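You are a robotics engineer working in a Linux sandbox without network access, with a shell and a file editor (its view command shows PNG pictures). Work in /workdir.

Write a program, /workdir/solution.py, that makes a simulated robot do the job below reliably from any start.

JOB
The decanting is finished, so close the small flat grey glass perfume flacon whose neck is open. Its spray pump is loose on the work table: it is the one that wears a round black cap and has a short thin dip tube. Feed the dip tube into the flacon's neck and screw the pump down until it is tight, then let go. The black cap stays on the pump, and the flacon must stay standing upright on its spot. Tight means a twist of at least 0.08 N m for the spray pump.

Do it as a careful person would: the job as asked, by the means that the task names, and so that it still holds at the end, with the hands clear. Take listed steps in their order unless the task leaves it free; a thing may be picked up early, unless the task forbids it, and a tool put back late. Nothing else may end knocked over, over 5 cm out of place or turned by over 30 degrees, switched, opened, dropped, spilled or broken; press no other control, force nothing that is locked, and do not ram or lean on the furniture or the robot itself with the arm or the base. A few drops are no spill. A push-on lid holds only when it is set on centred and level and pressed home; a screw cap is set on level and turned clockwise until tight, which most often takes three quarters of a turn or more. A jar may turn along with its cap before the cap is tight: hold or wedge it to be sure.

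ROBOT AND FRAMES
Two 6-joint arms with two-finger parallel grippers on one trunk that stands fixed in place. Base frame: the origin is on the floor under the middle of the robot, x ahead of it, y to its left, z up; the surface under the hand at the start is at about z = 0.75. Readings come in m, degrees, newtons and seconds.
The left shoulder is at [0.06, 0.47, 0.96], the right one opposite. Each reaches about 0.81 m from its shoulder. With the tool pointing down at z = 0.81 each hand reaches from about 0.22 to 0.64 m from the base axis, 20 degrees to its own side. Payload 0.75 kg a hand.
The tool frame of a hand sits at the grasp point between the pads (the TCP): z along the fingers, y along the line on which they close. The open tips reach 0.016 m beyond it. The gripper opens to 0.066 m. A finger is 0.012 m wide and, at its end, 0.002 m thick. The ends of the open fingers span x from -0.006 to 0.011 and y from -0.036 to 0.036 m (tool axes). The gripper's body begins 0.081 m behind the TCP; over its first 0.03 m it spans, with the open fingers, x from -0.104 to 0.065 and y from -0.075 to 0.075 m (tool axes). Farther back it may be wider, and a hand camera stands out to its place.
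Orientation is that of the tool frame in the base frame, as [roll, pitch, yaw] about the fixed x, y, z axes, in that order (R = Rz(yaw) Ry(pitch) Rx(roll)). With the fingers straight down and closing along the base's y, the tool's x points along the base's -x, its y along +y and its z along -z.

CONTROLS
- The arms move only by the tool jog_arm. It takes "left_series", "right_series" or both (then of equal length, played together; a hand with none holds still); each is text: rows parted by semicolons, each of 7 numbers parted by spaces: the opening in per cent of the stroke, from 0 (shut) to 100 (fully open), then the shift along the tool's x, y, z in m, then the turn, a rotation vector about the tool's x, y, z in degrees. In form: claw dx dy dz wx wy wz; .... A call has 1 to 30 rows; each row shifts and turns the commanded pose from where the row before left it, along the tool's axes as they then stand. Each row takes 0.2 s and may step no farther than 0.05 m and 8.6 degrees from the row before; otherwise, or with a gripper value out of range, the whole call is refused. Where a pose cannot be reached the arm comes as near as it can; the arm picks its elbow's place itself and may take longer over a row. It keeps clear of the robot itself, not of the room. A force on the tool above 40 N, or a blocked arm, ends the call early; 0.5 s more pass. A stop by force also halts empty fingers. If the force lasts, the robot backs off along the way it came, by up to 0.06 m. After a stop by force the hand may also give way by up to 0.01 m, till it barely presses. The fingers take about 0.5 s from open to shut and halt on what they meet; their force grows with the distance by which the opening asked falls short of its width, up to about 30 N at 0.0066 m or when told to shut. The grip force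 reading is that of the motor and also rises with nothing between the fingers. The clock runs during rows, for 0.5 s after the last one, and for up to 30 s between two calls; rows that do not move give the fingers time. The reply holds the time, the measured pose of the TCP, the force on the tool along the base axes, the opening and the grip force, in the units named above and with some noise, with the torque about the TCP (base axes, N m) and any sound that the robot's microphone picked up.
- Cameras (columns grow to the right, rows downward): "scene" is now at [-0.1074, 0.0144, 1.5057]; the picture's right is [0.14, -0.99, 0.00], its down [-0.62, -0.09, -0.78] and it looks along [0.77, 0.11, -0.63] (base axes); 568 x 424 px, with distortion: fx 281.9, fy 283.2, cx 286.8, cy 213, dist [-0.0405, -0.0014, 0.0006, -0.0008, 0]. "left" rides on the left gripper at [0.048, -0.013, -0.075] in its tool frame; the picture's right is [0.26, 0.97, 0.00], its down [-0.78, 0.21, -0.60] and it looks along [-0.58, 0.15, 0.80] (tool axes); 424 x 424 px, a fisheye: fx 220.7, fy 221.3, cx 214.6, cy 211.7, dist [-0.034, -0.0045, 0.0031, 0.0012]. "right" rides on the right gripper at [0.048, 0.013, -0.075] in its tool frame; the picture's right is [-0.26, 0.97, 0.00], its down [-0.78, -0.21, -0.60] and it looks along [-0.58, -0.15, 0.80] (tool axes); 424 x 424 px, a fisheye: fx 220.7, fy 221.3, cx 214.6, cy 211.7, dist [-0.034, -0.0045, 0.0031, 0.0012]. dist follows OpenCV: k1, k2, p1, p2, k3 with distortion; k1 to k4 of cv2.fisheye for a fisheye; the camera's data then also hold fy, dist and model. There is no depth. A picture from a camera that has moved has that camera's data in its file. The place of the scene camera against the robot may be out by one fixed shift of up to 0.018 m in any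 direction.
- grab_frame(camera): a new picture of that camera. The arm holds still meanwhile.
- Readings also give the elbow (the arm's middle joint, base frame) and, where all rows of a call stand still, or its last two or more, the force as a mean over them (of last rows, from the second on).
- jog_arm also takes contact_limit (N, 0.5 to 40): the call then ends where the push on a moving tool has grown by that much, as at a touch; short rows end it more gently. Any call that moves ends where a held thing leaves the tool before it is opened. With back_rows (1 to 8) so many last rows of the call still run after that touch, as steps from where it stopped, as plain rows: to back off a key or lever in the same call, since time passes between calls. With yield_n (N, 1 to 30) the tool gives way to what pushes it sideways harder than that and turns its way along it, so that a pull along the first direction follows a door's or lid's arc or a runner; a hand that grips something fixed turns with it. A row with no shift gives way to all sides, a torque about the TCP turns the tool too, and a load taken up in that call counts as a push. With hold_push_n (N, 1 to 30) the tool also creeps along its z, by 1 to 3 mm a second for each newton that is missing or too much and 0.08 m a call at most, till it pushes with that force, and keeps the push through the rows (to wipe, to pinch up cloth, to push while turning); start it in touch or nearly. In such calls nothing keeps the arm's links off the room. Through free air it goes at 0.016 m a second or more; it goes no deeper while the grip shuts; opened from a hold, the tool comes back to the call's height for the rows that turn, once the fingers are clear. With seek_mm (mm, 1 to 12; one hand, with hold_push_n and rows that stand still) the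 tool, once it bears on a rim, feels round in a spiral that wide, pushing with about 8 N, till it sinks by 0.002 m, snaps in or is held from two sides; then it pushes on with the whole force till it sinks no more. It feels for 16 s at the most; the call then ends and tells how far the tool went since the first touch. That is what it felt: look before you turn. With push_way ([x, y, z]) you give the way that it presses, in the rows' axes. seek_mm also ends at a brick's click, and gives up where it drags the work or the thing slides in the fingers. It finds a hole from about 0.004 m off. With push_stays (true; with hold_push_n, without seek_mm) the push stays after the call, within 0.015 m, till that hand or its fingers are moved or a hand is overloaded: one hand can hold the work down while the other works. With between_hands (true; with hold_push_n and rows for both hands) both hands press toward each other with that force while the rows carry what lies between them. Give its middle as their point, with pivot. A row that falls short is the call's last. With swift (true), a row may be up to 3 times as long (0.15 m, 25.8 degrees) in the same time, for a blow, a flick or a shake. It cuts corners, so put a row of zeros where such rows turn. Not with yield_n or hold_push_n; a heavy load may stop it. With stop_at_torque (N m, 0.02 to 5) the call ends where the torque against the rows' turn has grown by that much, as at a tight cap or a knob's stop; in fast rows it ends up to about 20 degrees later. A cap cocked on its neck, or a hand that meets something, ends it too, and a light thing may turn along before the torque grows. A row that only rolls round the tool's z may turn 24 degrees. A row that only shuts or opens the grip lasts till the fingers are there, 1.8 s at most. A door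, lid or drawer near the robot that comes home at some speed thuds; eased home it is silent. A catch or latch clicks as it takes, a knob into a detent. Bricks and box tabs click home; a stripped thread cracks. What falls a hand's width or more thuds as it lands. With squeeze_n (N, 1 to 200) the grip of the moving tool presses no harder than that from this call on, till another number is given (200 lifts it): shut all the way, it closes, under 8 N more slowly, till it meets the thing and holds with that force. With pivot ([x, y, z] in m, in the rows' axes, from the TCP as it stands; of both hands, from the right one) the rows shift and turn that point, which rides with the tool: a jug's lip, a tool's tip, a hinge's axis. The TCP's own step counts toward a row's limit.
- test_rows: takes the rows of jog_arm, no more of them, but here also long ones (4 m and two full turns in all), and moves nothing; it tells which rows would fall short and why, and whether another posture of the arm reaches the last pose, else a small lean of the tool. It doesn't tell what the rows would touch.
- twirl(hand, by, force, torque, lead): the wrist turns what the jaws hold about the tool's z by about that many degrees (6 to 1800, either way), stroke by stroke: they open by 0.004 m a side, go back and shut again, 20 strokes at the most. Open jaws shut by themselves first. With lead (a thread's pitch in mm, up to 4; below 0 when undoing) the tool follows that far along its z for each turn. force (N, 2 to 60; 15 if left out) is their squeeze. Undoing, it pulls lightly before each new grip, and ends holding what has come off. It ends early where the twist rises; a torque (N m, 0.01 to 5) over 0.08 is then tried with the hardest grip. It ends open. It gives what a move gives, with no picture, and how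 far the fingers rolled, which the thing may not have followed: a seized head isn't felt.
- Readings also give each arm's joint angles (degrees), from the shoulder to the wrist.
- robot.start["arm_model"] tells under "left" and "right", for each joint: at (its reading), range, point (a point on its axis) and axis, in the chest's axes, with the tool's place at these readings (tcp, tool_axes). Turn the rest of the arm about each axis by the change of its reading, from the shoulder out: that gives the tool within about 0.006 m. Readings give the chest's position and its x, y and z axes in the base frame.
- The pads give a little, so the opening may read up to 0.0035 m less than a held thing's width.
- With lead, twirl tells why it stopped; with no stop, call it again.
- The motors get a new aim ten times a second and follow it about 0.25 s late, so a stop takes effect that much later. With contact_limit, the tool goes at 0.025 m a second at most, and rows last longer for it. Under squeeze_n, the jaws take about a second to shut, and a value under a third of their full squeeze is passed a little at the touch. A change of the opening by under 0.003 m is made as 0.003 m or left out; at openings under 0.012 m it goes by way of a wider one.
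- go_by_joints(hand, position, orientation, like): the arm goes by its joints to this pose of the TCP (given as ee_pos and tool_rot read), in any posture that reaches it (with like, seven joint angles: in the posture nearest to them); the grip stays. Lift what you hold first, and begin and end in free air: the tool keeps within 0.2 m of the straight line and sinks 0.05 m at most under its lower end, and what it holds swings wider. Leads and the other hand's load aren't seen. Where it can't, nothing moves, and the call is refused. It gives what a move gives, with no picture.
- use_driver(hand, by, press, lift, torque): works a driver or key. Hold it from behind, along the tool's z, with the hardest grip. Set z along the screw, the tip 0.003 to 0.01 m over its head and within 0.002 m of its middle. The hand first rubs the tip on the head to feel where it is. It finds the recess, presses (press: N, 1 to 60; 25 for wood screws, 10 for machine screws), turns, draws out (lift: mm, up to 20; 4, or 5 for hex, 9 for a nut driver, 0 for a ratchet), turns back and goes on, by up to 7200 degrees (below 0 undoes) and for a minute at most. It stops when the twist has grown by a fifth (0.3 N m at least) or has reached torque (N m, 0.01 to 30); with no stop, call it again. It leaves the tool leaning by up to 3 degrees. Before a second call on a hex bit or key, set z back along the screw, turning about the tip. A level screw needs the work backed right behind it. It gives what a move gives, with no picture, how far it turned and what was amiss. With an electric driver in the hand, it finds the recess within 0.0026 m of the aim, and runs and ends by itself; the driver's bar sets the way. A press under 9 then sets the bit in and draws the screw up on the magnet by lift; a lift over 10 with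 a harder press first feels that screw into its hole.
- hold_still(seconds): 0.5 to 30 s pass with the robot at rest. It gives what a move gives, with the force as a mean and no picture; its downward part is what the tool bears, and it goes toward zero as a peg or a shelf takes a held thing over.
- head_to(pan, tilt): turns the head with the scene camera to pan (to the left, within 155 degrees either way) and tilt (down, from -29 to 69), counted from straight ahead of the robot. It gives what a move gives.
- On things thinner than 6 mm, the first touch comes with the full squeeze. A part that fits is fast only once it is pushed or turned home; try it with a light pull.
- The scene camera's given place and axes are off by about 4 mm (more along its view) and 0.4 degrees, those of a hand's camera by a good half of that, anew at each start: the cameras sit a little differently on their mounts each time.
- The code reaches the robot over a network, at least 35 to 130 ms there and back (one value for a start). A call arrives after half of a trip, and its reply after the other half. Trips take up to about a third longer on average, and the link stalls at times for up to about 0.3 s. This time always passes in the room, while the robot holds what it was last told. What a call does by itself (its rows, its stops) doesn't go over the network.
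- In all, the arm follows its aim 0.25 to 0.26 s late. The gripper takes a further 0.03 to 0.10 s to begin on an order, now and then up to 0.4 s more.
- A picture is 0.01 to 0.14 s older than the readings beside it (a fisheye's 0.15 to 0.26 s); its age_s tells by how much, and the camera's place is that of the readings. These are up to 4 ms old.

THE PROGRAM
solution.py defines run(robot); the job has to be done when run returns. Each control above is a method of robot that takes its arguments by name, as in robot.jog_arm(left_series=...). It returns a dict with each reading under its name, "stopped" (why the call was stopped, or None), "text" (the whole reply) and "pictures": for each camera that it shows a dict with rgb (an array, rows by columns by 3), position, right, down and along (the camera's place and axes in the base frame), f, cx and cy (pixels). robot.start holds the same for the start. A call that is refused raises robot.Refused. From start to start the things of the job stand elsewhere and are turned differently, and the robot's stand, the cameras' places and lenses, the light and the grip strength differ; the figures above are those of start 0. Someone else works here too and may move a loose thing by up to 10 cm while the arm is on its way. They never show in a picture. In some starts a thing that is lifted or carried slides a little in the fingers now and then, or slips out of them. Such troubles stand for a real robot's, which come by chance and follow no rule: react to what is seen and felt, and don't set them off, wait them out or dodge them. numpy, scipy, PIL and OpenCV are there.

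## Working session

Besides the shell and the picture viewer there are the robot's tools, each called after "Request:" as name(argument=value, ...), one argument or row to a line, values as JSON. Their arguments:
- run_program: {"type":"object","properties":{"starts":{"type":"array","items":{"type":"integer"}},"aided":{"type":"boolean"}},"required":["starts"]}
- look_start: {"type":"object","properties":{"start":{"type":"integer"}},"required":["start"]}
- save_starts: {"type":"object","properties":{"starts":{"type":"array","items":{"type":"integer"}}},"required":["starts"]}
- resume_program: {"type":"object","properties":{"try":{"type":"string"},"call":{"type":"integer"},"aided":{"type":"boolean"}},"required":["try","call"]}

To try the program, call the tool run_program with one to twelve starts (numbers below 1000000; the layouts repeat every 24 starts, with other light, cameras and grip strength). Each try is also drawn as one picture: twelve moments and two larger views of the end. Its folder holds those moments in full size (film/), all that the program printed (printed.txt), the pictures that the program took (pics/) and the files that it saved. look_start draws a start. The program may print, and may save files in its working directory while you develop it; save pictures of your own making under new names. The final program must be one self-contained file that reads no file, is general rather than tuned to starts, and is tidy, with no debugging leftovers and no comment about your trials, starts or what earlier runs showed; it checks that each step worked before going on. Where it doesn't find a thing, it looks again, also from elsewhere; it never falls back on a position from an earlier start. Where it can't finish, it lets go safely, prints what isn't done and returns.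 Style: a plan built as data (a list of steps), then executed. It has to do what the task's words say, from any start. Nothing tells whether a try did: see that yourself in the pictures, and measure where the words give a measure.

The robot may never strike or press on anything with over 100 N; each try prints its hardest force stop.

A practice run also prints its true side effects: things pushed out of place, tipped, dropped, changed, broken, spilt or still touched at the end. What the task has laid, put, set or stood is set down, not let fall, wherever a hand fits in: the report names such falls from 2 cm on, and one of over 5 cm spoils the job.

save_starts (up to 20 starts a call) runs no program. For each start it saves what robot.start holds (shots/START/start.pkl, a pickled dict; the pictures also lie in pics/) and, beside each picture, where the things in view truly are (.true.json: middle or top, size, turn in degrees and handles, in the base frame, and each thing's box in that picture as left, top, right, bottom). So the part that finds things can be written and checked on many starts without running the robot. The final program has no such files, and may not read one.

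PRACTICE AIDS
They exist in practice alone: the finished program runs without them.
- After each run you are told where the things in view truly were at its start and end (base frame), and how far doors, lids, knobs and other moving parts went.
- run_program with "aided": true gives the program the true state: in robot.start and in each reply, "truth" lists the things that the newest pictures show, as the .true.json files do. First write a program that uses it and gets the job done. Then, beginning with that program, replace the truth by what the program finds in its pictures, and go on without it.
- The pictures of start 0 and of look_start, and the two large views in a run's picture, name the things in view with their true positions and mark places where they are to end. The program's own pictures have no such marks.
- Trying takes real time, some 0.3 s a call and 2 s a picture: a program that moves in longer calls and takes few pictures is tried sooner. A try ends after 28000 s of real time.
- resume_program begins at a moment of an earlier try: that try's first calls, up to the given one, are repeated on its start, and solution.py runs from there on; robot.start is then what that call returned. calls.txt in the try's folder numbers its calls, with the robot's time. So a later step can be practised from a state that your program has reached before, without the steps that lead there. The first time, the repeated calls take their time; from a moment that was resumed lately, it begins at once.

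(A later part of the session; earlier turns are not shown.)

View /workdir/m.png

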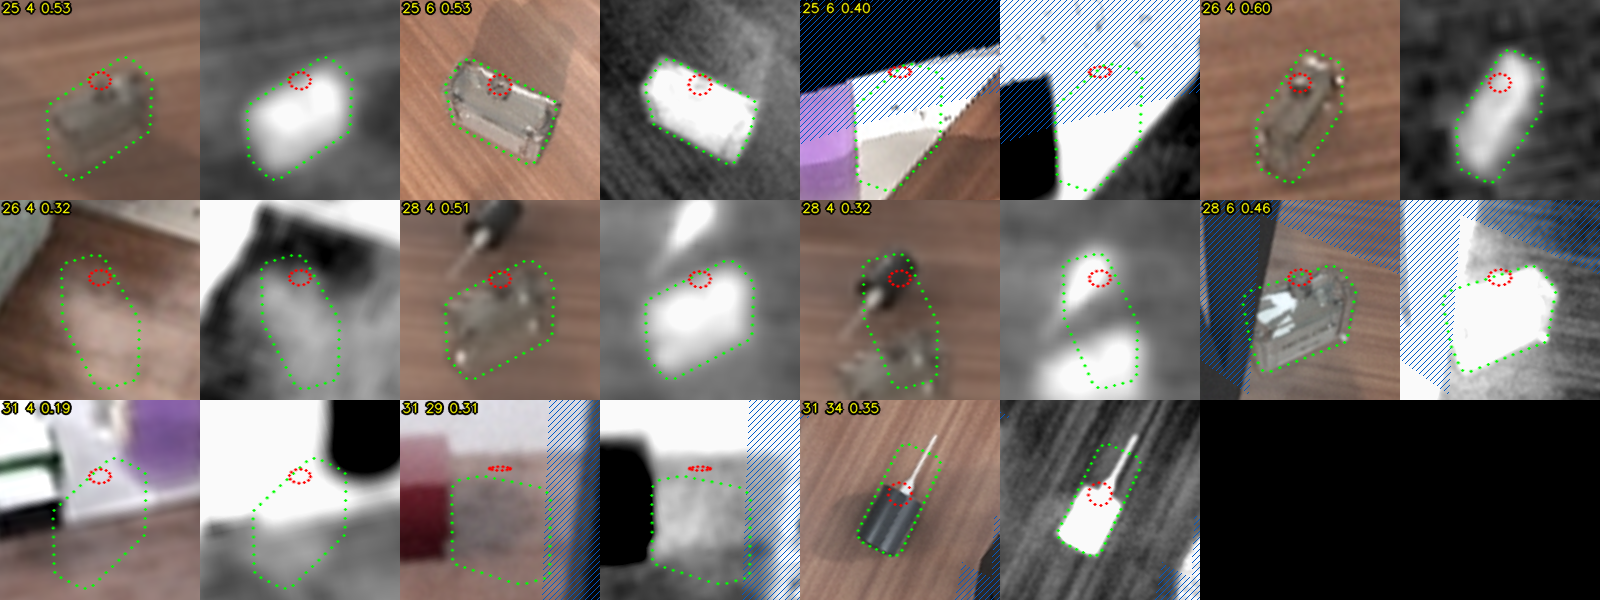

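```bash
cd /workdir; wc -l src/*.py; cat src/a_geometry.py src/b_vision.py
```

```text
   97 src/a_geometry.py
  252 src/b_vision.py
  229 src/c_arm.py
  151 src/d_planning.py
  335 src/e_job.py
   25 src/h_plan.py
 1089 total
"""Close the small perfume flacon: feed its spray pump into the neck and screw it tight."""
from collections import namedtuple
from functools import partial
from itertools import product

import cv2
import numpy as np
from scipy.optimize import least_squares
from scipy.spatial.transform import Rotation

UP = np.array([0.0, 0.0, 1.0])
TABLE = 0.75

# The pump, measured along its axis from the middle of its black cap.
CAP_RADIUS, CAP_HALF, HOUSING_END, TUBE_END = 0.011, 0.014, 0.022, 0.047
# The flacon, measured from the middle of its mouth.
FLACON_HEIGHT, FLACON_HALF_WIDTH, FLACON_HALF_DEPTH = 0.052, 0.027, 0.0115
SEATED = 0.009          # height of the cap's middle over the mouth when the pump sits on the thread


class Setback(Exception):
    """A step did not work out."""


# ---------------------------------------------------------------- geometry

def unit(v):
    v = np.asarray(v, float)
    return v / np.linalg.norm(v, axis=-1, keepdims=True)


def length(v):
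    return np.linalg.norm(v, axis=-1)


def turn(vector):
    """Rotation matrix of a rotation vector in degrees."""
    return Rotation.from_rotvec(vector, degrees=True).as_matrix()


def turn_vector(matrix):
    return Rotation.from_matrix(matrix).as_rotvec(degrees=True)


def about(axis, degrees):
    """Rotation matrices about one of the base axes."""
    angle = np.radians(np.asarray(degrees, float))
    k = "xyz".index(axis)
    i, j = (k + 1) % 3, (k + 2) % 3
    matrix = np.zeros(angle.shape + (3, 3))
    matrix[..., k, k] = 1
    matrix[..., i, i] = matrix[..., j, j] = np.cos(angle)
    matrix[..., j, i], matrix[..., i, j] = np.sin(angle), -np.sin(angle)
    return matrix


def apply(matrix, vector):
    return (matrix @ np.asarray(vector, float)[..., None])[..., 0]


def heading(degrees):
    return about("z", degrees)[..., 0]


def azimuth(v):
    return np.degrees(np.arctan2(v[..., 1], v[..., 0]))


def wrap(degrees, period=360):
    return (degrees + period / 2) % period - period / 2


def frame(z, y):
    z = unit(z)
    y = unit(y - z * (y @ z))
    return np.column_stack([np.cross(y, z), y, z])


def leaning(toward, lean, spin=0.0):
    """Tool axes with the fingers `lean` degrees off the vertical, pointing to the azimuth `toward`.

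    With no spin the hand camera is on the lower side."""
    return about("z", toward) @ about("y", 180.0 - np.asarray(lean)) @ about("z", spin)


def ring(radius, z, count=24):
    return heading(np.arange(count) * 360 / count) * radius + z * UP


def slab(a, b, chamfer, z):
    return np.array([[i * x, j * y, z] for i in (1, -1) for j in (1, -1)
                     for x, y in ((a, b - chamfer), (a - chamfer, b))])


def choices(*ranges):
    """Every combination of the given values, as one array for each range."""
    return np.array(list(product(*ranges)), float).T


# ---------------------------------------------------------------- vision

CAP_SHAPE = np.vstack([ring(CAP_RADIUS, -CAP_HALF), ring(CAP_RADIUS, CAP_HALF - 0.0005)])
PUMP_SHAPE = np.vstack([CAP_SHAPE, ring(0.001, TUBE_END, 6)])
BODY_SHAPE = np.vstack([slab(FLACON_HALF_WIDTH, FLACON_HALF_DEPTH, 0.003, -FLACON_HEIGHT),
                        slab(FLACON_HALF_WIDTH, FLACON_HALF_DEPTH, 0.003, -0.012),
                        slab(0.0235, 0.009, 0.0025, -0.008)])
LAYERS = {"red": (1, 0, 0), "blue": (0, 0, 1), "light": (0.33, 0.34, 0.33),
          "pale": (-1, 0, 1), "grey": (-2, 2.6, -0.6)}
MAP_STEP = 0.002

Sight = namedtuple("Sight", "place axes score")
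NOTHING = Sight(np.zeros(3), np.eye(3), 0.0)


class View:
    """One picture, the camera that took it and, for a hand's camera, that hand's pose and opening."""

    def __init__(self, picture, hand=None):
        self.picture, self.hand = picture, hand
        self.eye = np.array(picture["position"], float)
        u, _, v = np.linalg.svd(np.column_stack([picture[k] for k in ("right", "down", "along")]))
        self.axes = u @ v
        self.layers = {}
        tints, light = self.layer("grey", 1.5), self.layer("light", 1.5)
        wooden = (tints < -0.2) & (tints > -0.9) & (light > 4)
        self.wood_tint, self.wood_light = (np.median(tints[wooden]), np.median(light[wooden])) if wooden.any() else (-0.4, 4.8)

    def pixel_at(self, point):
        """The size of a pixel, in metres, at a point."""
        return length(point - self.eye) / self.picture["f"]

    def project(self, points):
        x, y, z = np.moveaxis((points - self.eye) @ self.axes, -1, 0)
        p, k = self.picture, self.picture["dist"]
        if p["model"] == "fisheye":
            r = np.hypot(x, y) + 1e-12
            t = np.arctan2(r, z)
            gain = t * np.polyval([k[3], k[2], k[1], k[0], 1], t * t) / r
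            u, v = x * gain, y * gain
        else:
            x, y = x / z, y / z
            r2 = x * x + y * y
            gain = np.polyval([k[4], k[1], k[0], 1], r2)
            u = x * gain + 2 * k[2] * x * y + k[3] * (r2 + 2 * x * x)
            v = y * gain + 2 * k[3] * x * y + k[2] * (r2 + 2 * y * y)
        return np.stack([u * p["f"] + p["cx"], v * p["fy"] + p["cy"]], -1)

    def shows(self, points):
        """Whether the lines of sight to these points lie in the picture and pass the hand's own fingers."""
        pixels, size = self.project(points), np.array(self.picture["rgb"].shape[1::-1])
        shown = ((pixels > 3) & (pixels < size - 4)).all(-1)
        if self.hand:
            place, axes, opening = self.hand
            shown &= length(pixels - [self.picture["cx"], self.picture["cy"]]) < 1.02 * self.picture["f"]
            eye, rays = (self.eye - place) @ axes, (points - self.eye) @ axes
            for face in (0.012, -0.008):
                hit = eye + rays * (face - eye[0]) / np.minimum(rays[..., :1], -1e-6)
                shown &= (hit[..., 2] > 0.019) | ((np.abs(hit[..., 1]) < opening / 2 - 0.001) & (hit[..., 2] > -0.055))
        return shown

    def layer(self, name, blur):
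        """One mix of the logarithms of the colours."""
        if (name, blur) not in self.layers:
            logs = np.log(cv2.GaussianBlur(np.float32(self.picture["rgb"]), (0, 0), blur) + 10)
            self.layers[name, blur] = logs @ np.float32(LAYERS[name])
        return self.layers[name, blur]

    def at(self, name, blur, pixels):
        return cv2.remap(self.layer(name, blur), np.float32(pixels), None,
                         cv2.INTER_LINEAR, borderMode=cv2.BORDER_REPLICATE)

    def greyness(self, blur, pixels):
        """About 0 on the table's wood, 1 on what is black, grey or white, and -1 on what is red."""
        return np.clip(1.25 * (1 - self.at("grey", blur, pixels) / self.wood_tint), -1, 1)

    def wood(self, pixels):
        return np.clip(4 * (0.85 - np.abs(self.greyness(1.0, pixels))), 0, 1)

    def glass(self, pixels):
        """About 1 on what is grey without being dark."""
        bright = np.clip(4 * (self.at("light", 1.0, pixels) - self.wood_light + 0.75), 0, 1)
        return np.clip(self.greyness(1.0, pixels) / 0.5, 0, 1) * bright

    def across(self, points, normals, places, axes):
        """Pixels of a model's points for many poses, their normals in the picture, and weights for their mean."""
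        pixels = self.project(places[:, None] + points @ axes.transpose(0, 2, 1))
        steps = self.project(places[0] + (points + 1e-4 * normals) @ axes[0].T) - pixels[0]
        shown = self.shows(places[0] + (points + 0.001 * normals) @ axes[0].T)
        return pixels, unit(steps), shown / max(shown.sum(), 0.7 * len(shown))


def outline(shape, eye, count):
    """Points and outward normals on the silhouette of a convex shape."""
    centre = shape.mean(0)
    seen = (shape - eye) @ frame(centre - eye, np.array([0.31, 0.52, 0.79]))
    flat = seen[:, :2] / seen[:, 2:]
    first = cv2.convexHull(np.float32(flat), returnPoints=False).ravel()
    second = np.roll(first, -1)
    run = np.r_[0, np.cumsum(length(flat[second] - flat[first]))]
    where = np.interp((np.arange(count) + 0.5) / count * run[-1], run, np.arange(len(run)))
    a, b = shape[first[where.astype(int)]], shape[second[where.astype(int)]]
    points = a + (b - a) * (where % 1)[:, None]
    normals = unit(np.cross(b - a, points - eye))
    return points, normals * np.sign(((points - centre) * normals).sum(1, keepdims=True))


def cap_score(view, places, axes, width):
    """How much darker the picture is inside the cap's silhouette than outside."""
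    eye = (view.eye - places[0]) @ axes[0]
    pixels, normals, weights = view.across(*outline(CAP_SHAPE, eye, 64), places, axes)
    outer, inner = (view.at("red", 0.6 * width, pixels + normals * s) for s in (width, -width))
    return np.tanh((outer - inner) / 0.5) @ weights


def tube_ridge(view, places, axes, width, stations):
    """How much whiter the picture is on the pump's axis than beside it, at these stations."""
    eye = (view.eye - places[0]) @ axes[0]
    pixels, normals, _ = view.across(np.outer(stations, UP), unit(np.cross(UP, eye)), places, axes)
    aside = normals * (width + 0.0012 / view.pixel_at(places[0]))
    ridge = 0
    for name in ("blue", "pale"):
        on, left, right = (view.at(name, 0.6 * width, pixels + s) for s in (0, aside, -aside))
        ridge = ridge + on - np.maximum(left, right)
    return ridge


def pump_score(view, places, axes, width, shown=TUBE_END):
    """A black cap with a white tube, of which so much, counted from the cap's middle, is in the open."""
    score = cap_score(view, places, axes, width)
    stations = np.linspace(HOUSING_END - 0.002, TUBE_END - 0.002, 14)
    if shown > stations[1]:
        ridge = tube_ridge(view, places, axes, width, stations[stations < shown])
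        score = score + 0.6 * np.tanh(ridge / 0.3).mean(1)
    if shown >= TUBE_END:
        ends = tube_ridge(view, places, axes, width, TUBE_END + width * view.pixel_at(places[0]) * np.array([-1, 1, 2]))
        score = score + 0.15 * np.tanh((ends[:, 0] - np.maximum(ends[:, 1:].max(1), 0)) / 0.6)
    return score


def flacon_score(view, places, axes, width):
    """How well the flacon's silhouette parts grey glass from brown wood of a like brightness."""
    eye = (view.eye - places[0]) @ axes[0]
    pixels, normals, weights = view.across(*outline(BODY_SHAPE, eye, 96), places, axes)
    blur = 0.6 * width
    outer, inner = pixels + normals * width, pixels - normals * width
    grey = view.greyness(blur, inner) - np.maximum(view.greyness(blur, outer), -0.3)
    step = np.abs(view.at("light", blur, inner) - view.at("light", blur, outer))
    return (np.tanh(grey / 0.5) * np.clip(2 - step / 0.5, 0, 1)) @ weights


def fit(score, view, guess, spread, doubt, widths, count):
    """Refine a pose by cross-entropy search, judging edges over so many pixels in each round.

    `spread` gives the first reach of the search, `doubt` how far the guess may plausibly be off:
    three shifts and three turns each, along the base axes."""
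    random = np.random.default_rng(0)
    mean, cover = np.zeros(6), np.eye(6)
    for width in widths:
        tries = mean + random.standard_normal((count, 6)) @ np.linalg.cholesky(cover + 1e-9 * np.eye(6)).T
        tries[0] = mean
        moves = tries * spread
        marks = score(view, guess.place + moves[:, :3], turn(moves[:, 3:]) @ guess.axes, width)
        marks = marks - 0.004 * ((moves / doubt) ** 2).sum(1)
        best = tries[np.argsort(-marks)[:count // 10]] - mean
        mean, cover = mean + best.mean(0), 0.3 * cover + 0.7 * best.T @ best / len(best)
    move = mean * spread
    place, axes = guess.place + move[:3], turn(move[3:]) @ guess.axes
    return Sight(place, axes, float(score(view, place[None], axes[None], widths[-1])[0]))


def refine(score, view, guess, shift, tilt, spin=None):
    """Fit a thing whose pose is known to about `shift` metres and `tilt` and `spin` degrees."""
    first = max(1.5, 0.8 * shift / view.pixel_at(guess.place))
    widths = np.round(2 * np.geomspace(first, 1.5, 4)) / 2
    spread = np.array([shift] * 3 + [tilt, tilt, spin or tilt])
    return fit(score, view, guess, spread, 2 * spread, [*np.repeat(widths, 3), 1.5, 1.5], 240)


def table_map(centre, half, z):
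    x, y = (np.arange(c - h, c + h, MAP_STEP) for c, h in zip(centre, np.broadcast_to(half, 2)))
    return np.stack([*np.meshgrid(x, y, indexing="ij"), np.full((len(x), len(y)), z)], -1)


def disc(radius):
    return cv2.getStructuringElement(cv2.MORPH_ELLIPSE, (2 * int(radius / MAP_STEP) + 1,) * 2)


def share(view, measure, points):
    """The mean of a measure over those of the points that the picture shows."""
    shown = view.shows(points)
    return float((measure(view.project(points)) * shown).sum() / max(shown.sum(), 0.6 * shown.size))


def blobs(view, grid, values, size):
    """Places of a map where a patch stands out from the bare wood round it, the plainest first."""
    shown = view.shows(grid)
    values = np.where(shown, values, np.median(values[shown]) if shown.any() else 0)
    values = cv2.GaussianBlur(np.float32(values), (0, 0), 0.003 / MAP_STEP)
    stands = cv2.morphologyEx(values, cv2.MORPH_TOPHAT, disc(size))
    stands = cv2.GaussianBlur(stands, (0, 0), 0.3 * size / MAP_STEP)
    peaks = (stands == cv2.dilate(stands, disc(0.6 * size))) & (stands > 0.05)
    marks = [mark * share(view, view.wood, spot + ring(1.5 * size, 0, 48)[None]) ** 2
             for spot, mark in zip(grid[peaks], stands[peaks])]
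    return grid[peaks][np.argsort(marks)[::-1][:5]]


def search(score, shape, view, spots, poses, sag):
    """Fits of a thing that rests on bare wood at one of the spots, turned like one of the poses.

    `sag` is how far its height may seem to be off."""
    found = []
    for spot in spots:
        pixel = view.pixel_at(spot)
        widths = [max(1.0, round(2 * w / pixel) / 2) for w in (0.003, 0.002, 0.001)]
        doubt = [0.01, 0.01, sag, 1, 1, 30]
        starts = [fit(score, view, Sight(spot, axes, 0), [0.004, 0.004, 0, 0, 0, 12], doubt, widths[:1] * 3, 60)
                  for axes in poses]
        sight = max((fit(score, view, start, [0.003, 0.003, sag, 0, 0, 8], doubt, np.repeat(widths, 3), 120)
                     for start in ranked(starts)[:2]), key=lambda sight: sight.score)
        points, normals = outline(shape, (view.eye - sight.place) @ sight.axes, 48)
        around = sight.place + (points + max(0.006, 3.5 * pixel) * normals)[None] @ sight.axes.T
        found.append(sight._replace(score=sight.score * min(1, 1.3 * share(view, view.wood, around)) ** 2))
    return found


def ranked(sights):
    return sorted([*sights, NOTHING], key=lambda sight: -sight.score)


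def search_pump(view, centre, half):
    """Sightings of the lying pump within a window on the table, the best first."""
    grid = table_map(centre, half, TABLE + CAP_RADIUS)
    spots = blobs(view, grid, -view.at("red", 0.6, view.project(grid)), 0.02)
    poses = [frame(heading(a), UP) for a in range(0, 360, 30)]
    return ranked(search(pump_score, PUMP_SHAPE, view, spots, poses, 0.006 if view.hand else 0.001))


def search_flacon(view, centre, half):
    """Sightings of the standing flacon within a window on the table, the best first."""
    grid = table_map(centre, np.add(half, 0.03), TABLE + FLACON_HEIGHT / 2)
    spots = blobs(view, grid, view.glass(view.project(grid)), 0.035) + UP * FLACON_HEIGHT / 2
    poses = about("z", range(0, 180, 30))
    found = []
    for sight in search(flacon_score, BODY_SHAPE, view, spots, poses, 0.006 if view.hand else 0.001):
        points, _ = outline(BODY_SHAPE, (view.eye - sight.place) @ sight.axes, 48)
        inside = points.mean(0) + (points - points.mean(0)) * np.array([0.3, 0.6, 0.8])[:, None, None]
        glassy = share(view, view.glass, sight.place + inside @ sight.axes.T)
        found.append(sight._replace(score=sight.score * min(1, 1.1 * glassy) ** 2))
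    return ranked(found)
```

```bash
cd /workdir; cat src/c_arm.py src/d_planning.py
```

```text
# ---------------------------------------------------------------- arms

FULL_OPENING = 0.066
REACH = 0.578                                        # farther out, joint friction reads as a large force
PLAY = np.array([0.12, 1.0, 0.3, 0.2, 0.2, 0.25])    # degrees by which each joint trails its command
STIFFNESS = np.array([5.0, 5.4, 7.0, 1.0, 1.0, 1.0])  # N m per degree

Posture = namedtuple("Posture", "place axes elbow wrist")


class Linkage:
    """Kinematics of one arm, for many poses at once, with the wrist always bent the same way."""

    def __init__(self, start, side):
        model = start["arm_model"][side]
        shoulder, elbow, wrist = np.array(model["point"])[[1, 3, 5]]
        self.sign = -1 if side == "left" else 1
        self.shoulder = np.array(start["chest position"]) + shoulder
        self.upper, self.fore = length(elbow - shoulder), length(wrist - elbow)
        self.hand = length(np.array(model["tcp"]) - wrist)
        ahead = (elbow - shoulder) @ heading(self.sign * model["at"][0])
        self.crank = np.degrees(np.arctan2(ahead, (elbow - shoulder)[2])) - model["at"][1]
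        self.limits = np.delete(np.array(model["range"]), 2, 0) + [4, -4]
        self.limits[2, 0] = self.bend(REACH) + self.crank
        self.limits[4, 0] = 12

    def bend(self, distance):
        cosine = (distance ** 2 - self.upper ** 2 - self.fore ** 2) / (2 * self.upper * self.fore)
        return np.degrees(np.arccos(np.clip(cosine, -1, 1)))

    def posture(self, joints):
        q = np.moveaxis(np.asarray(joints), -1, 0)
        base = about("z", self.sign * q[0])
        elbow = self.shoulder + (base @ about("y", q[1] + self.crank))[..., 2] * self.upper
        fore = base @ about("y", q[1] + q[2])
        wrist = elbow + fore[..., 2] * self.fore
        axes = fore @ about("z", self.sign * q[3]) @ about("y", q[4]) @ about("z", self.sign * q[5])
        return Posture(wrist + axes[..., 2] * self.hand, axes, elbow, wrist)

    def joints(self, place, axes):
        wrist = place - axes[..., 2] * self.hand - self.shoulder
        bend = self.bend(length(wrist))
        lifted = np.arctan2(self.fore * np.sin(np.radians(bend)), self.upper + self.fore * np.cos(np.radians(bend)))
        pitch = np.degrees(np.arctan2(length(wrist[..., :2]), wrist[..., 2]) - lifted)
        m = np.swapaxes(about("z", azimuth(wrist)) @ about("y", pitch + bend), -1, -2) @ axes
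        return np.stack([self.sign * azimuth(wrist), pitch - self.crank, bend + self.crank,
                         self.sign * azimuth(m[..., 2]), np.degrees(np.arccos(np.clip(m[..., 2, 2], -1, 1))),
                         self.sign * np.degrees(np.arctan2(m[..., 2, 1], -m[..., 2, 0]))], -1)

    def slack(self, joints):
        """Degrees to the nearest limit; below zero where the posture is not to be used."""
        return np.minimum(joints - self.limits[:, 0], self.limits[:, 1] - joints).min(-1)

    def jacobian(self, joints):
        """Shift (m) and turn (degrees) of the tool for each degree of each joint."""
        now, moved = self.posture(joints), self.posture(joints + 0.01 * np.eye(6))
        return np.hstack([moved.place - now.place, turn_vector(moved.axes @ now.axes.T)]).T / 0.01


class Link:
    """The robot and its latest readings."""

    def __init__(self, robot):
        self.robot, self.readings = robot, robot.start

    def call(self, control, **arguments):
        try:
            reply = getattr(self.robot, control)(**arguments)
        except self.robot.Refused as refusal:
            raise Setback(f"{control} was refused: {refusal}") from refusal
        self.readings = {**self.readings, **reply}
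        return reply

    def view(self, camera, hand=None):
        return View(self.call("grab_frame", camera=camera)["pictures"][camera], hand)


class Arm:
    """One arm, steered by its joints so that their play and sag can be allowed for."""

    def __init__(self, link, side):
        self.link, self.side = link, side
        self.linkage = Linkage(link.robot.start, side)
        self.camera = np.array([0.048, 0.013 * self.linkage.sign, -0.075])
        self.opening = min(float(self.read("gripper_width")), FULL_OPENING)
        self.load = None            # the held pump, in the tool's frame
        self.aim = self.joints      # the joints as commanded
        self.sag = np.zeros(6)      # command less reading, in the middle of the play
        self.way = np.zeros(6)      # the way in which each joint moved last

    def read(self, name):
        return np.array(self.link.readings[f"{self.side}_{name}"], float)

    @property
    def place(self):
        return self.read("ee_pos")

    @property
    def axes(self):
        return Rotation.from_euler("xyz", self.read("tool_rot"), degrees=True).as_matrix()

    @property
    def joints(self):
        """The joint readings, refined by the finer reading of the tool's place."""
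        joints = np.delete(self.read("joint angles"), 2)
        miss = self.place - self.linkage.posture(joints).place
        system = np.vstack([self.linkage.jacobian(joints)[:3] * 1000, np.eye(6)])
        return joints + np.linalg.lstsq(system, np.r_[miss * 1000, np.zeros(6)], rcond=None)[0]

    @property
    def held(self):
        """The held pump in the base frame."""
        return Sight(self.place + self.axes @ self.load.place, self.axes @ self.load.axes, self.load.score)

    def in_tool(self, sight):
        return Sight((sight.place - self.place) @ self.axes, self.axes.T @ sight.axes, sight.score)

    def view(self):
        return self.link.view(self.side, (self.place, self.axes, float(self.read("gripper_width"))))

    def rows(self, aims, pace):
        """Rows that lead the command through these joint values, at a share of the greatest pace."""
        joints = [self.aim]
        for aim in aims:
            fine = self.linkage.posture(np.linspace(joints[-1], aim, 9))
            shift = length(np.diff(fine.place, axis=0)).max() * 8
            twist = length(turn_vector(fine.axes[1:] @ fine.axes[:-1].transpose(0, 2, 1))).max() * 8
            count = max(shift / 0.045, twist / 8.2, np.abs(aim - joints[-1]).max() / 10) / pace
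            joints.extend(np.linspace(joints[-1], aim, max(1, int(np.ceil(count))) + 1)[1:])
        places, axes, _, _ = self.linkage.posture(np.array(joints))
        return [[*((places[i + 1] - places[i]) @ axes[i]), *turn_vector(axes[i].T @ axes[i + 1])]
                for i in range(len(joints) - 1)]

    def command(self, aims, pace=1.0, rest=1, **options):
        """Send the command through these joint values; returns why it was stopped, or None."""
        claw = 100 * self.opening / FULL_OPENING
        rows = [" ".join(f"{v:.6f}" for v in (claw, *row)) for row in self.rows(aims, pace) + [[0] * 6] * rest]
        stopped = None
        while rows and not stopped:
            series = {f"{self.side}_series": ";".join(rows[:30])}
            stopped, rows = self.link.call("jog_arm", **series, **options)["stopped"], rows[30:]
        if len(aims):
            self.aim = np.array(aims[-1])
        if stopped or np.abs(self.aim - self.joints).max() > 8:
            self.aim, self.way = self.joints, np.zeros(6)
        return stopped

    def follow(self, path, pace=1.0, free=True, **options):
        """Bring the joint readings along a path; `free` says that the tool touches nothing."""
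        first = last = self.joints
        lead, way, aims = self.aim - first, self.way, []
        for joints in path:
            moving, sign = np.abs(joints - last) > 0.03, np.sign(joints - last)
            needed = np.where(moving & (sign != way), self.sag + 0.85 * PLAY * sign, lead)
            if np.abs(needed - lead).max() > 0.5 and np.abs(joints - last).max() > 0.6:
                aims.append(last + needed)
            lead, way, last = needed, np.where(moving, sign, way), joints
            aims.append(joints + lead)
        stopped = self.command(aims, pace, **options)
        if stopped:
            raise Setback(f"the {self.side} arm was stopped: {stopped}")
        self.way = way
        if free:
            now = self.joints
            self.sag = np.where(np.abs(now - first) > 0.4, self.aim - now - PLAY * way, self.sag)

    def line(self, place, axes):
        """The joints along a straight line from where the tool is."""
        twist = turn_vector(axes @ self.axes.T)
        count = int(np.ceil(max(1, length(place - self.place) / 0.025, length(twist) / 8)))
        share = np.arange(1, count + 1)[:, None] / count
        return self.linkage.joints(self.place + share * (place - self.place), turn(share * twist) @ self.axes)

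    def move(self, place, axes=None, within=None, pace=0.6, free=True):
        """Move in a straight line, and then trim the pose until it is right to `within` metres."""
        axes = self.axes if axes is None else axes
        path = self.line(place, axes)
        jumps = np.abs(np.diff([self.joints, *path], axis=0)).max()
        if self.linkage.slack(path).min() < min(-9, self.linkage.slack(self.joints) - 1) or jumps > 60:
            raise Setback(f"the {self.side} arm cannot reach there")
        self.follow(path, pace, free)
        for _ in range(4 if within else 0):
            if length(place - self.place) < within and length(turn_vector(axes @ self.axes.T)) < 1.0:
                break
            self.follow([self.joints + self.correction(place, axes)], free=free)

    def correction(self, place, axes):
        """A small change of the joints toward a pose that avoids reversing the slackest of them."""
        weights = np.repeat([1 / 0.0003, 1 / 0.5], 3)
        system = np.vstack([self.linkage.jacobian(self.joints) * weights[:, None], 0.7 * np.eye(6)])
        wanted = np.r_[np.r_[place - self.place, turn_vector(axes @ self.axes.T)] * weights, np.zeros(6)]
        options = []
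        for used in ([0, 1, 2, 3, 4, 5], [0, 2, 3, 4, 5], [0, 3, 4, 5]):
            change = np.zeros(6)
            change[used] = np.linalg.lstsq(system[:, used], wanted, rcond=None)[0]
            reversing = (change * self.way < -0.03) @ [0, 3, 1, 0, 0, 0]
            options.append((((system @ change - wanted) ** 2).sum() + reversing, change))
        return min(options, key=lambda option: option[0])[1]

    def lower(self, most, step=0.002):
        """Go down in short steps until something bears the tool; returns whether it does."""
        start, axes, stalls = self.place, self.axes, 0
        while start[2] - self.place[2] < most - step / 2 and stalls < 2:
            height = self.place[2]
            self.move(np.r_[start[:2], height - step], axes, free=False)
            stalls = stalls + 1 if height - self.place[2] < 0.35 * step else 0
        return stalls == 2

    def press(self, force):
        """Set the command so that the tool bears down with about this force."""
        joints = self.joints
        levers = -np.degrees(self.linkage.jacobian(joints)[2])
        loaded = joints + self.sag + PLAY * np.sign(levers * force) + levers * force / STIFFNESS
        self.command([np.where(np.abs(levers) > 0.05, loaded, self.aim)])
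        self.way = np.where(np.abs(levers) > 0.05, np.sign(levers * force), self.way)

    def open(self, opening):
        if abs(opening - self.opening) > 0.001:
            self.opening, self.load = opening, None
            self.command([], rest=2)

    def shut(self, force):
        self.opening = 0.0
        self.command([], squeeze_n=force)

    def holds_cap(self):
        return self.opening == 0 and abs(self.read("gripper_width") - 2 * CAP_RADIUS + 0.001) < 0.004


# ---------------------------------------------------------------- planning

DECK_EDGE, DECK_TOP = 0.22, 0.795       # the robot's own platform
CLUTTER_TOP = 0.93                      # whatever is not bare wood may stand this high
GLARE = 40                              # looking this way, the lamp's reflection hides the white tube
PAD = np.array([0.001, 0.0, 0.009])     # where the cap's middle lies between the fingers
PICK_OPENING = 0.036
HOVER = 0.075                           # this far over a grip the hand clears the flacon
FEED_SLANT = 35                         # the lean of the grip that can stand the pump upright

# Balls that cover a finger (outward from the pad, along z, radius) and the rest of a hand (x, y, z, radius).
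FINGER_BALLS = np.array([[0.002, 0.010, 0.006], [0.005, -0.002, 0.008], [0.007, -0.017, 0.011],
                         [0.011, -0.036, 0.016], [0.015, -0.060, 0.022]])
HAND_BALLS = np.array([[0, y, -0.097, 0.024] for y in (-0.055, -0.02, 0.02, 0.055)] + [
    [0.048, 0, -0.090, 0.022], [-0.05, 0, -0.115, 0.025], [-0.083, 0, -0.105, 0.028],
    [0, 0, -0.14, 0.04], [0, 0, -0.2, 0.045]])
TIP_CORNERS = np.array(list(product((-0.006, 0.011), (-0.02, 0.02), (0.016,))))
FINGERTIPS = 4                          # so many of the balls come first and may reach the table


def balls(arm, joints, opening, load=None):
    """Centres and radii of balls that cover an arm, the wider the less sure their place is."""
    place, axes, elbow, wrist = arm.linkage.posture(joints)
    half = max(opening / 2, CAP_RADIUS)
    hand = np.vstack([[[0.002, side * (half + y), z, r] for y, z, r in FINGER_BALLS for side in (1, -1)],
                      HAND_BALLS])
    if load:
        hand = np.vstack([hand, [*load.place, CAP_HALF], [*(load.place + TUBE_END * load.axes[:, 2]), 0.002]])
    centres = place[..., None, :] + hand[:, :3] @ np.swapaxes(axes, -1, -2)
    forearm = wrist[..., None, :] + np.linspace(0.25, 1, 4)[:, None] * (elbow - wrist)[..., None, :]
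    radii = hand[:, 3] + np.minimum(0.05 * length(hand[:, :3]), 0.008)
    return np.concatenate([centres, forearm], -2), np.r_[radii, [0.05] * 4]


def gap_between(first, second):
    """The least gap between two sets of balls."""
    distances = length(first[0][..., :, None, :] - second[0][..., None, :, :])
    return (distances - first[1][:, None] - second[1]).min((-1, -2))


def shortfall(value, wanted, scale):
    return (np.maximum(wanted - value, 0) / scale) ** 2


class Table:
    """What stands in the arms' way: the clutter round the bare wood, the robot's deck and the flacon."""

    def __init__(self, view):
        grid = table_map((0.4, 0.0), (0.45, 0.6), TABLE)
        wood = cv2.morphologyEx(np.uint8(view.wood(view.project(grid)) > 0.2), cv2.MORPH_OPEN, disc(0.008))
        bare = cv2.morphologyEx(wood, cv2.MORPH_CLOSE, disc(0.05)) | (grid[..., 0] < DECK_EDGE + 0.04)
        inside, outside = (cv2.distanceTransform(np.uint8(m), cv2.DIST_L2, 5) for m in (bare, 1 - bare))
        self.corner, self.free = grid[0, 0, :2], (inside - outside) * MAP_STEP
        self.flacon = None

    def room(self, points):
        """The level distance to the nearest clutter."""
        cells = np.clip((points[..., :2] - self.corner) / MAP_STEP, 0, np.array(self.free.shape) - 1).astype(int)
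        return self.free[cells[..., 0], cells[..., 1]]

    def from_flacon(self, points):
        half = np.array([FLACON_HALF_WIDTH, FLACON_HALF_DEPTH])
        local = (points - self.flacon.place) @ about("z", azimuth(self.flacon.axes[:, 0]))
        aside = np.maximum(np.abs(local[..., :2]) - half, 0)
        return np.hypot(length(aside), np.maximum(points[..., 2] - TABLE - FLACON_HEIGHT + 0.006, 0))

    def gap(self, cover, flacon=True):
        """The least gap between a set of balls and anything that stands here."""
        centres, radii = cover
        x, z = centres[..., 0], centres[..., 2]
        gaps = [np.where(np.arange(len(radii)) < FINGERTIPS, 1.0, z - TABLE),
                np.hypot(np.maximum(x - DECK_EDGE, 0), np.maximum(z - DECK_TOP, 0)),
                np.hypot(np.maximum(self.room(centres) + 0.03, 0), np.maximum(z - CLUTTER_TOP, 0))]
        if flacon and self.flacon:
            gaps.append(self.from_flacon(centres))
        return (np.min(gaps, 0) - radii).min(-1)

    def cost(self, arm, places, axes, opening, rise=0.0, flacon=True):
        """How awkward tool poses are, together with the poses `rise` above them; infinite where they cannot be."""
        total = 0
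        for height in {0.0, rise / 2, rise}:
            joints = arm.linkage.joints(places + height * UP, axes)
            slack, gap = arm.linkage.slack(joints), self.gap(balls(arm, joints, opening), flacon)
            here = shortfall(slack, 12, 8) + shortfall(gap, 0.02, 0.008) + shortfall(joints[..., 4], 28, 12)
            total = np.maximum(total, np.where((slack > 0) & (gap > 0), here, np.inf))
        return total


def grip_pose(cap, tube, slant, spin, roll):
    """Tool poses that take a lying pump by its cap, slanted toward the tube and rolled about it."""
    axes = about("z", tube) @ about("x", roll) @ leaning(0.0, slant, spin)
    places = cap - axes @ PAD
    lowest = ((TIP_CORNERS - PAD) @ axes[..., 2, :, None])[..., 0].min(-1) + CAP_RADIUS
    return places + axes[..., 2] * (np.maximum(0.0015 - lowest, 0) / axes[..., 2, 2])[..., None], axes


def feed_pose(mouth, toward, height):
    """Tool poses that hold the pump upright with the cap's middle this far over the mouth."""
    axes = leaning(toward, 90.0 - FEED_SLANT)
    return mouth + height * UP - axes @ PAD, axes


def viewpoints(arm, target):
    """Tool poses that have the target in the clear part of the hand's picture, and the lines of sight."""
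    toward, lean, spin, ahead, distance = choices(range(0, 360, 15), (0, 15, 30, 45, 60, 75), (0, 180),
                                                  (0.0, 0.025), (0.13, 0.16, 0.2, 0.25))
    axes = leaning(toward, lean, spin)
    sight = unit(np.outer(ahead, [1, 0, 0]) + 0.016 * UP - arm.camera) * distance[:, None]
    return target - apply(axes, arm.camera + sight), axes, apply(axes, sight)


def elevation(sight):
    return np.degrees(np.arcsin(-unit(sight)[..., 2]))


def dazzle(sight):
    """How much a line of sight runs into the glare on the table."""
    return shortfall(np.hypot(wrap(azimuth(sight) - GLARE), 0.7 * (elevation(sight) - 25)), 45, 10)


def cheapest(costs, what):
    if not np.isfinite(np.min(costs)):
        raise Setback(f"there is no room or reach to {what}")
    return np.unravel_index(np.argmin(costs), np.shape(costs))


def route(table, arm, other, goal):
    """Joint corners of the shortest way to a goal that stays high and clear of the table's things and the other arm."""
    def exits(joints):
        place, axes, _, _ = arm.linkage.posture(joints)
        options = [joints - [0, lift, 0, 0, 0, 0] for lift in (0, 5, 12, 22, 35)]
        options += list(arm.linkage.joints(place + np.outer([0.06, 0.12], 0.5 * UP - axes[:, 2]), axes))
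        return [q for q in options if q is options[0] or (arm.linkage.slack(q) > -9 and np.abs(q - joints).max() < 50)]

    start, others = arm.joints, balls(other, other.joints, other.opening, other.load)
    ways = []
    for out, back in product(exits(start), exits(goal)):
        corners = np.array([start, out, back, goal])
        path = np.vstack([np.linspace(a, b, n) for a, b, n in zip(corners, corners[1:], (5, 30, 5))])
        cover = balls(arm, path, arm.opening, arm.load)
        lowest = (cover[0][..., 2] - cover[1]).min(-1) - TABLE - FLACON_HEIGHT
        gaps = np.array([table.gap(cover), gap_between(cover, others), lowest])
        wanted = np.minimum(np.minimum(gaps[:, :1], gaps[:, -1:]) - 0.002, 0.025)
        lack = np.maximum(wanted - gaps, 0).max()
        ways.append((1e4 * lack + np.abs(np.diff(corners, axis=0)).max(1).sum(), lack, corners[1:]))
    _, lack, corners = min(ways, key=lambda way: way[0])
    if lack > 0.015:
        raise Setback(f"the {arm.side} arm has no clear way")
    return corners
```

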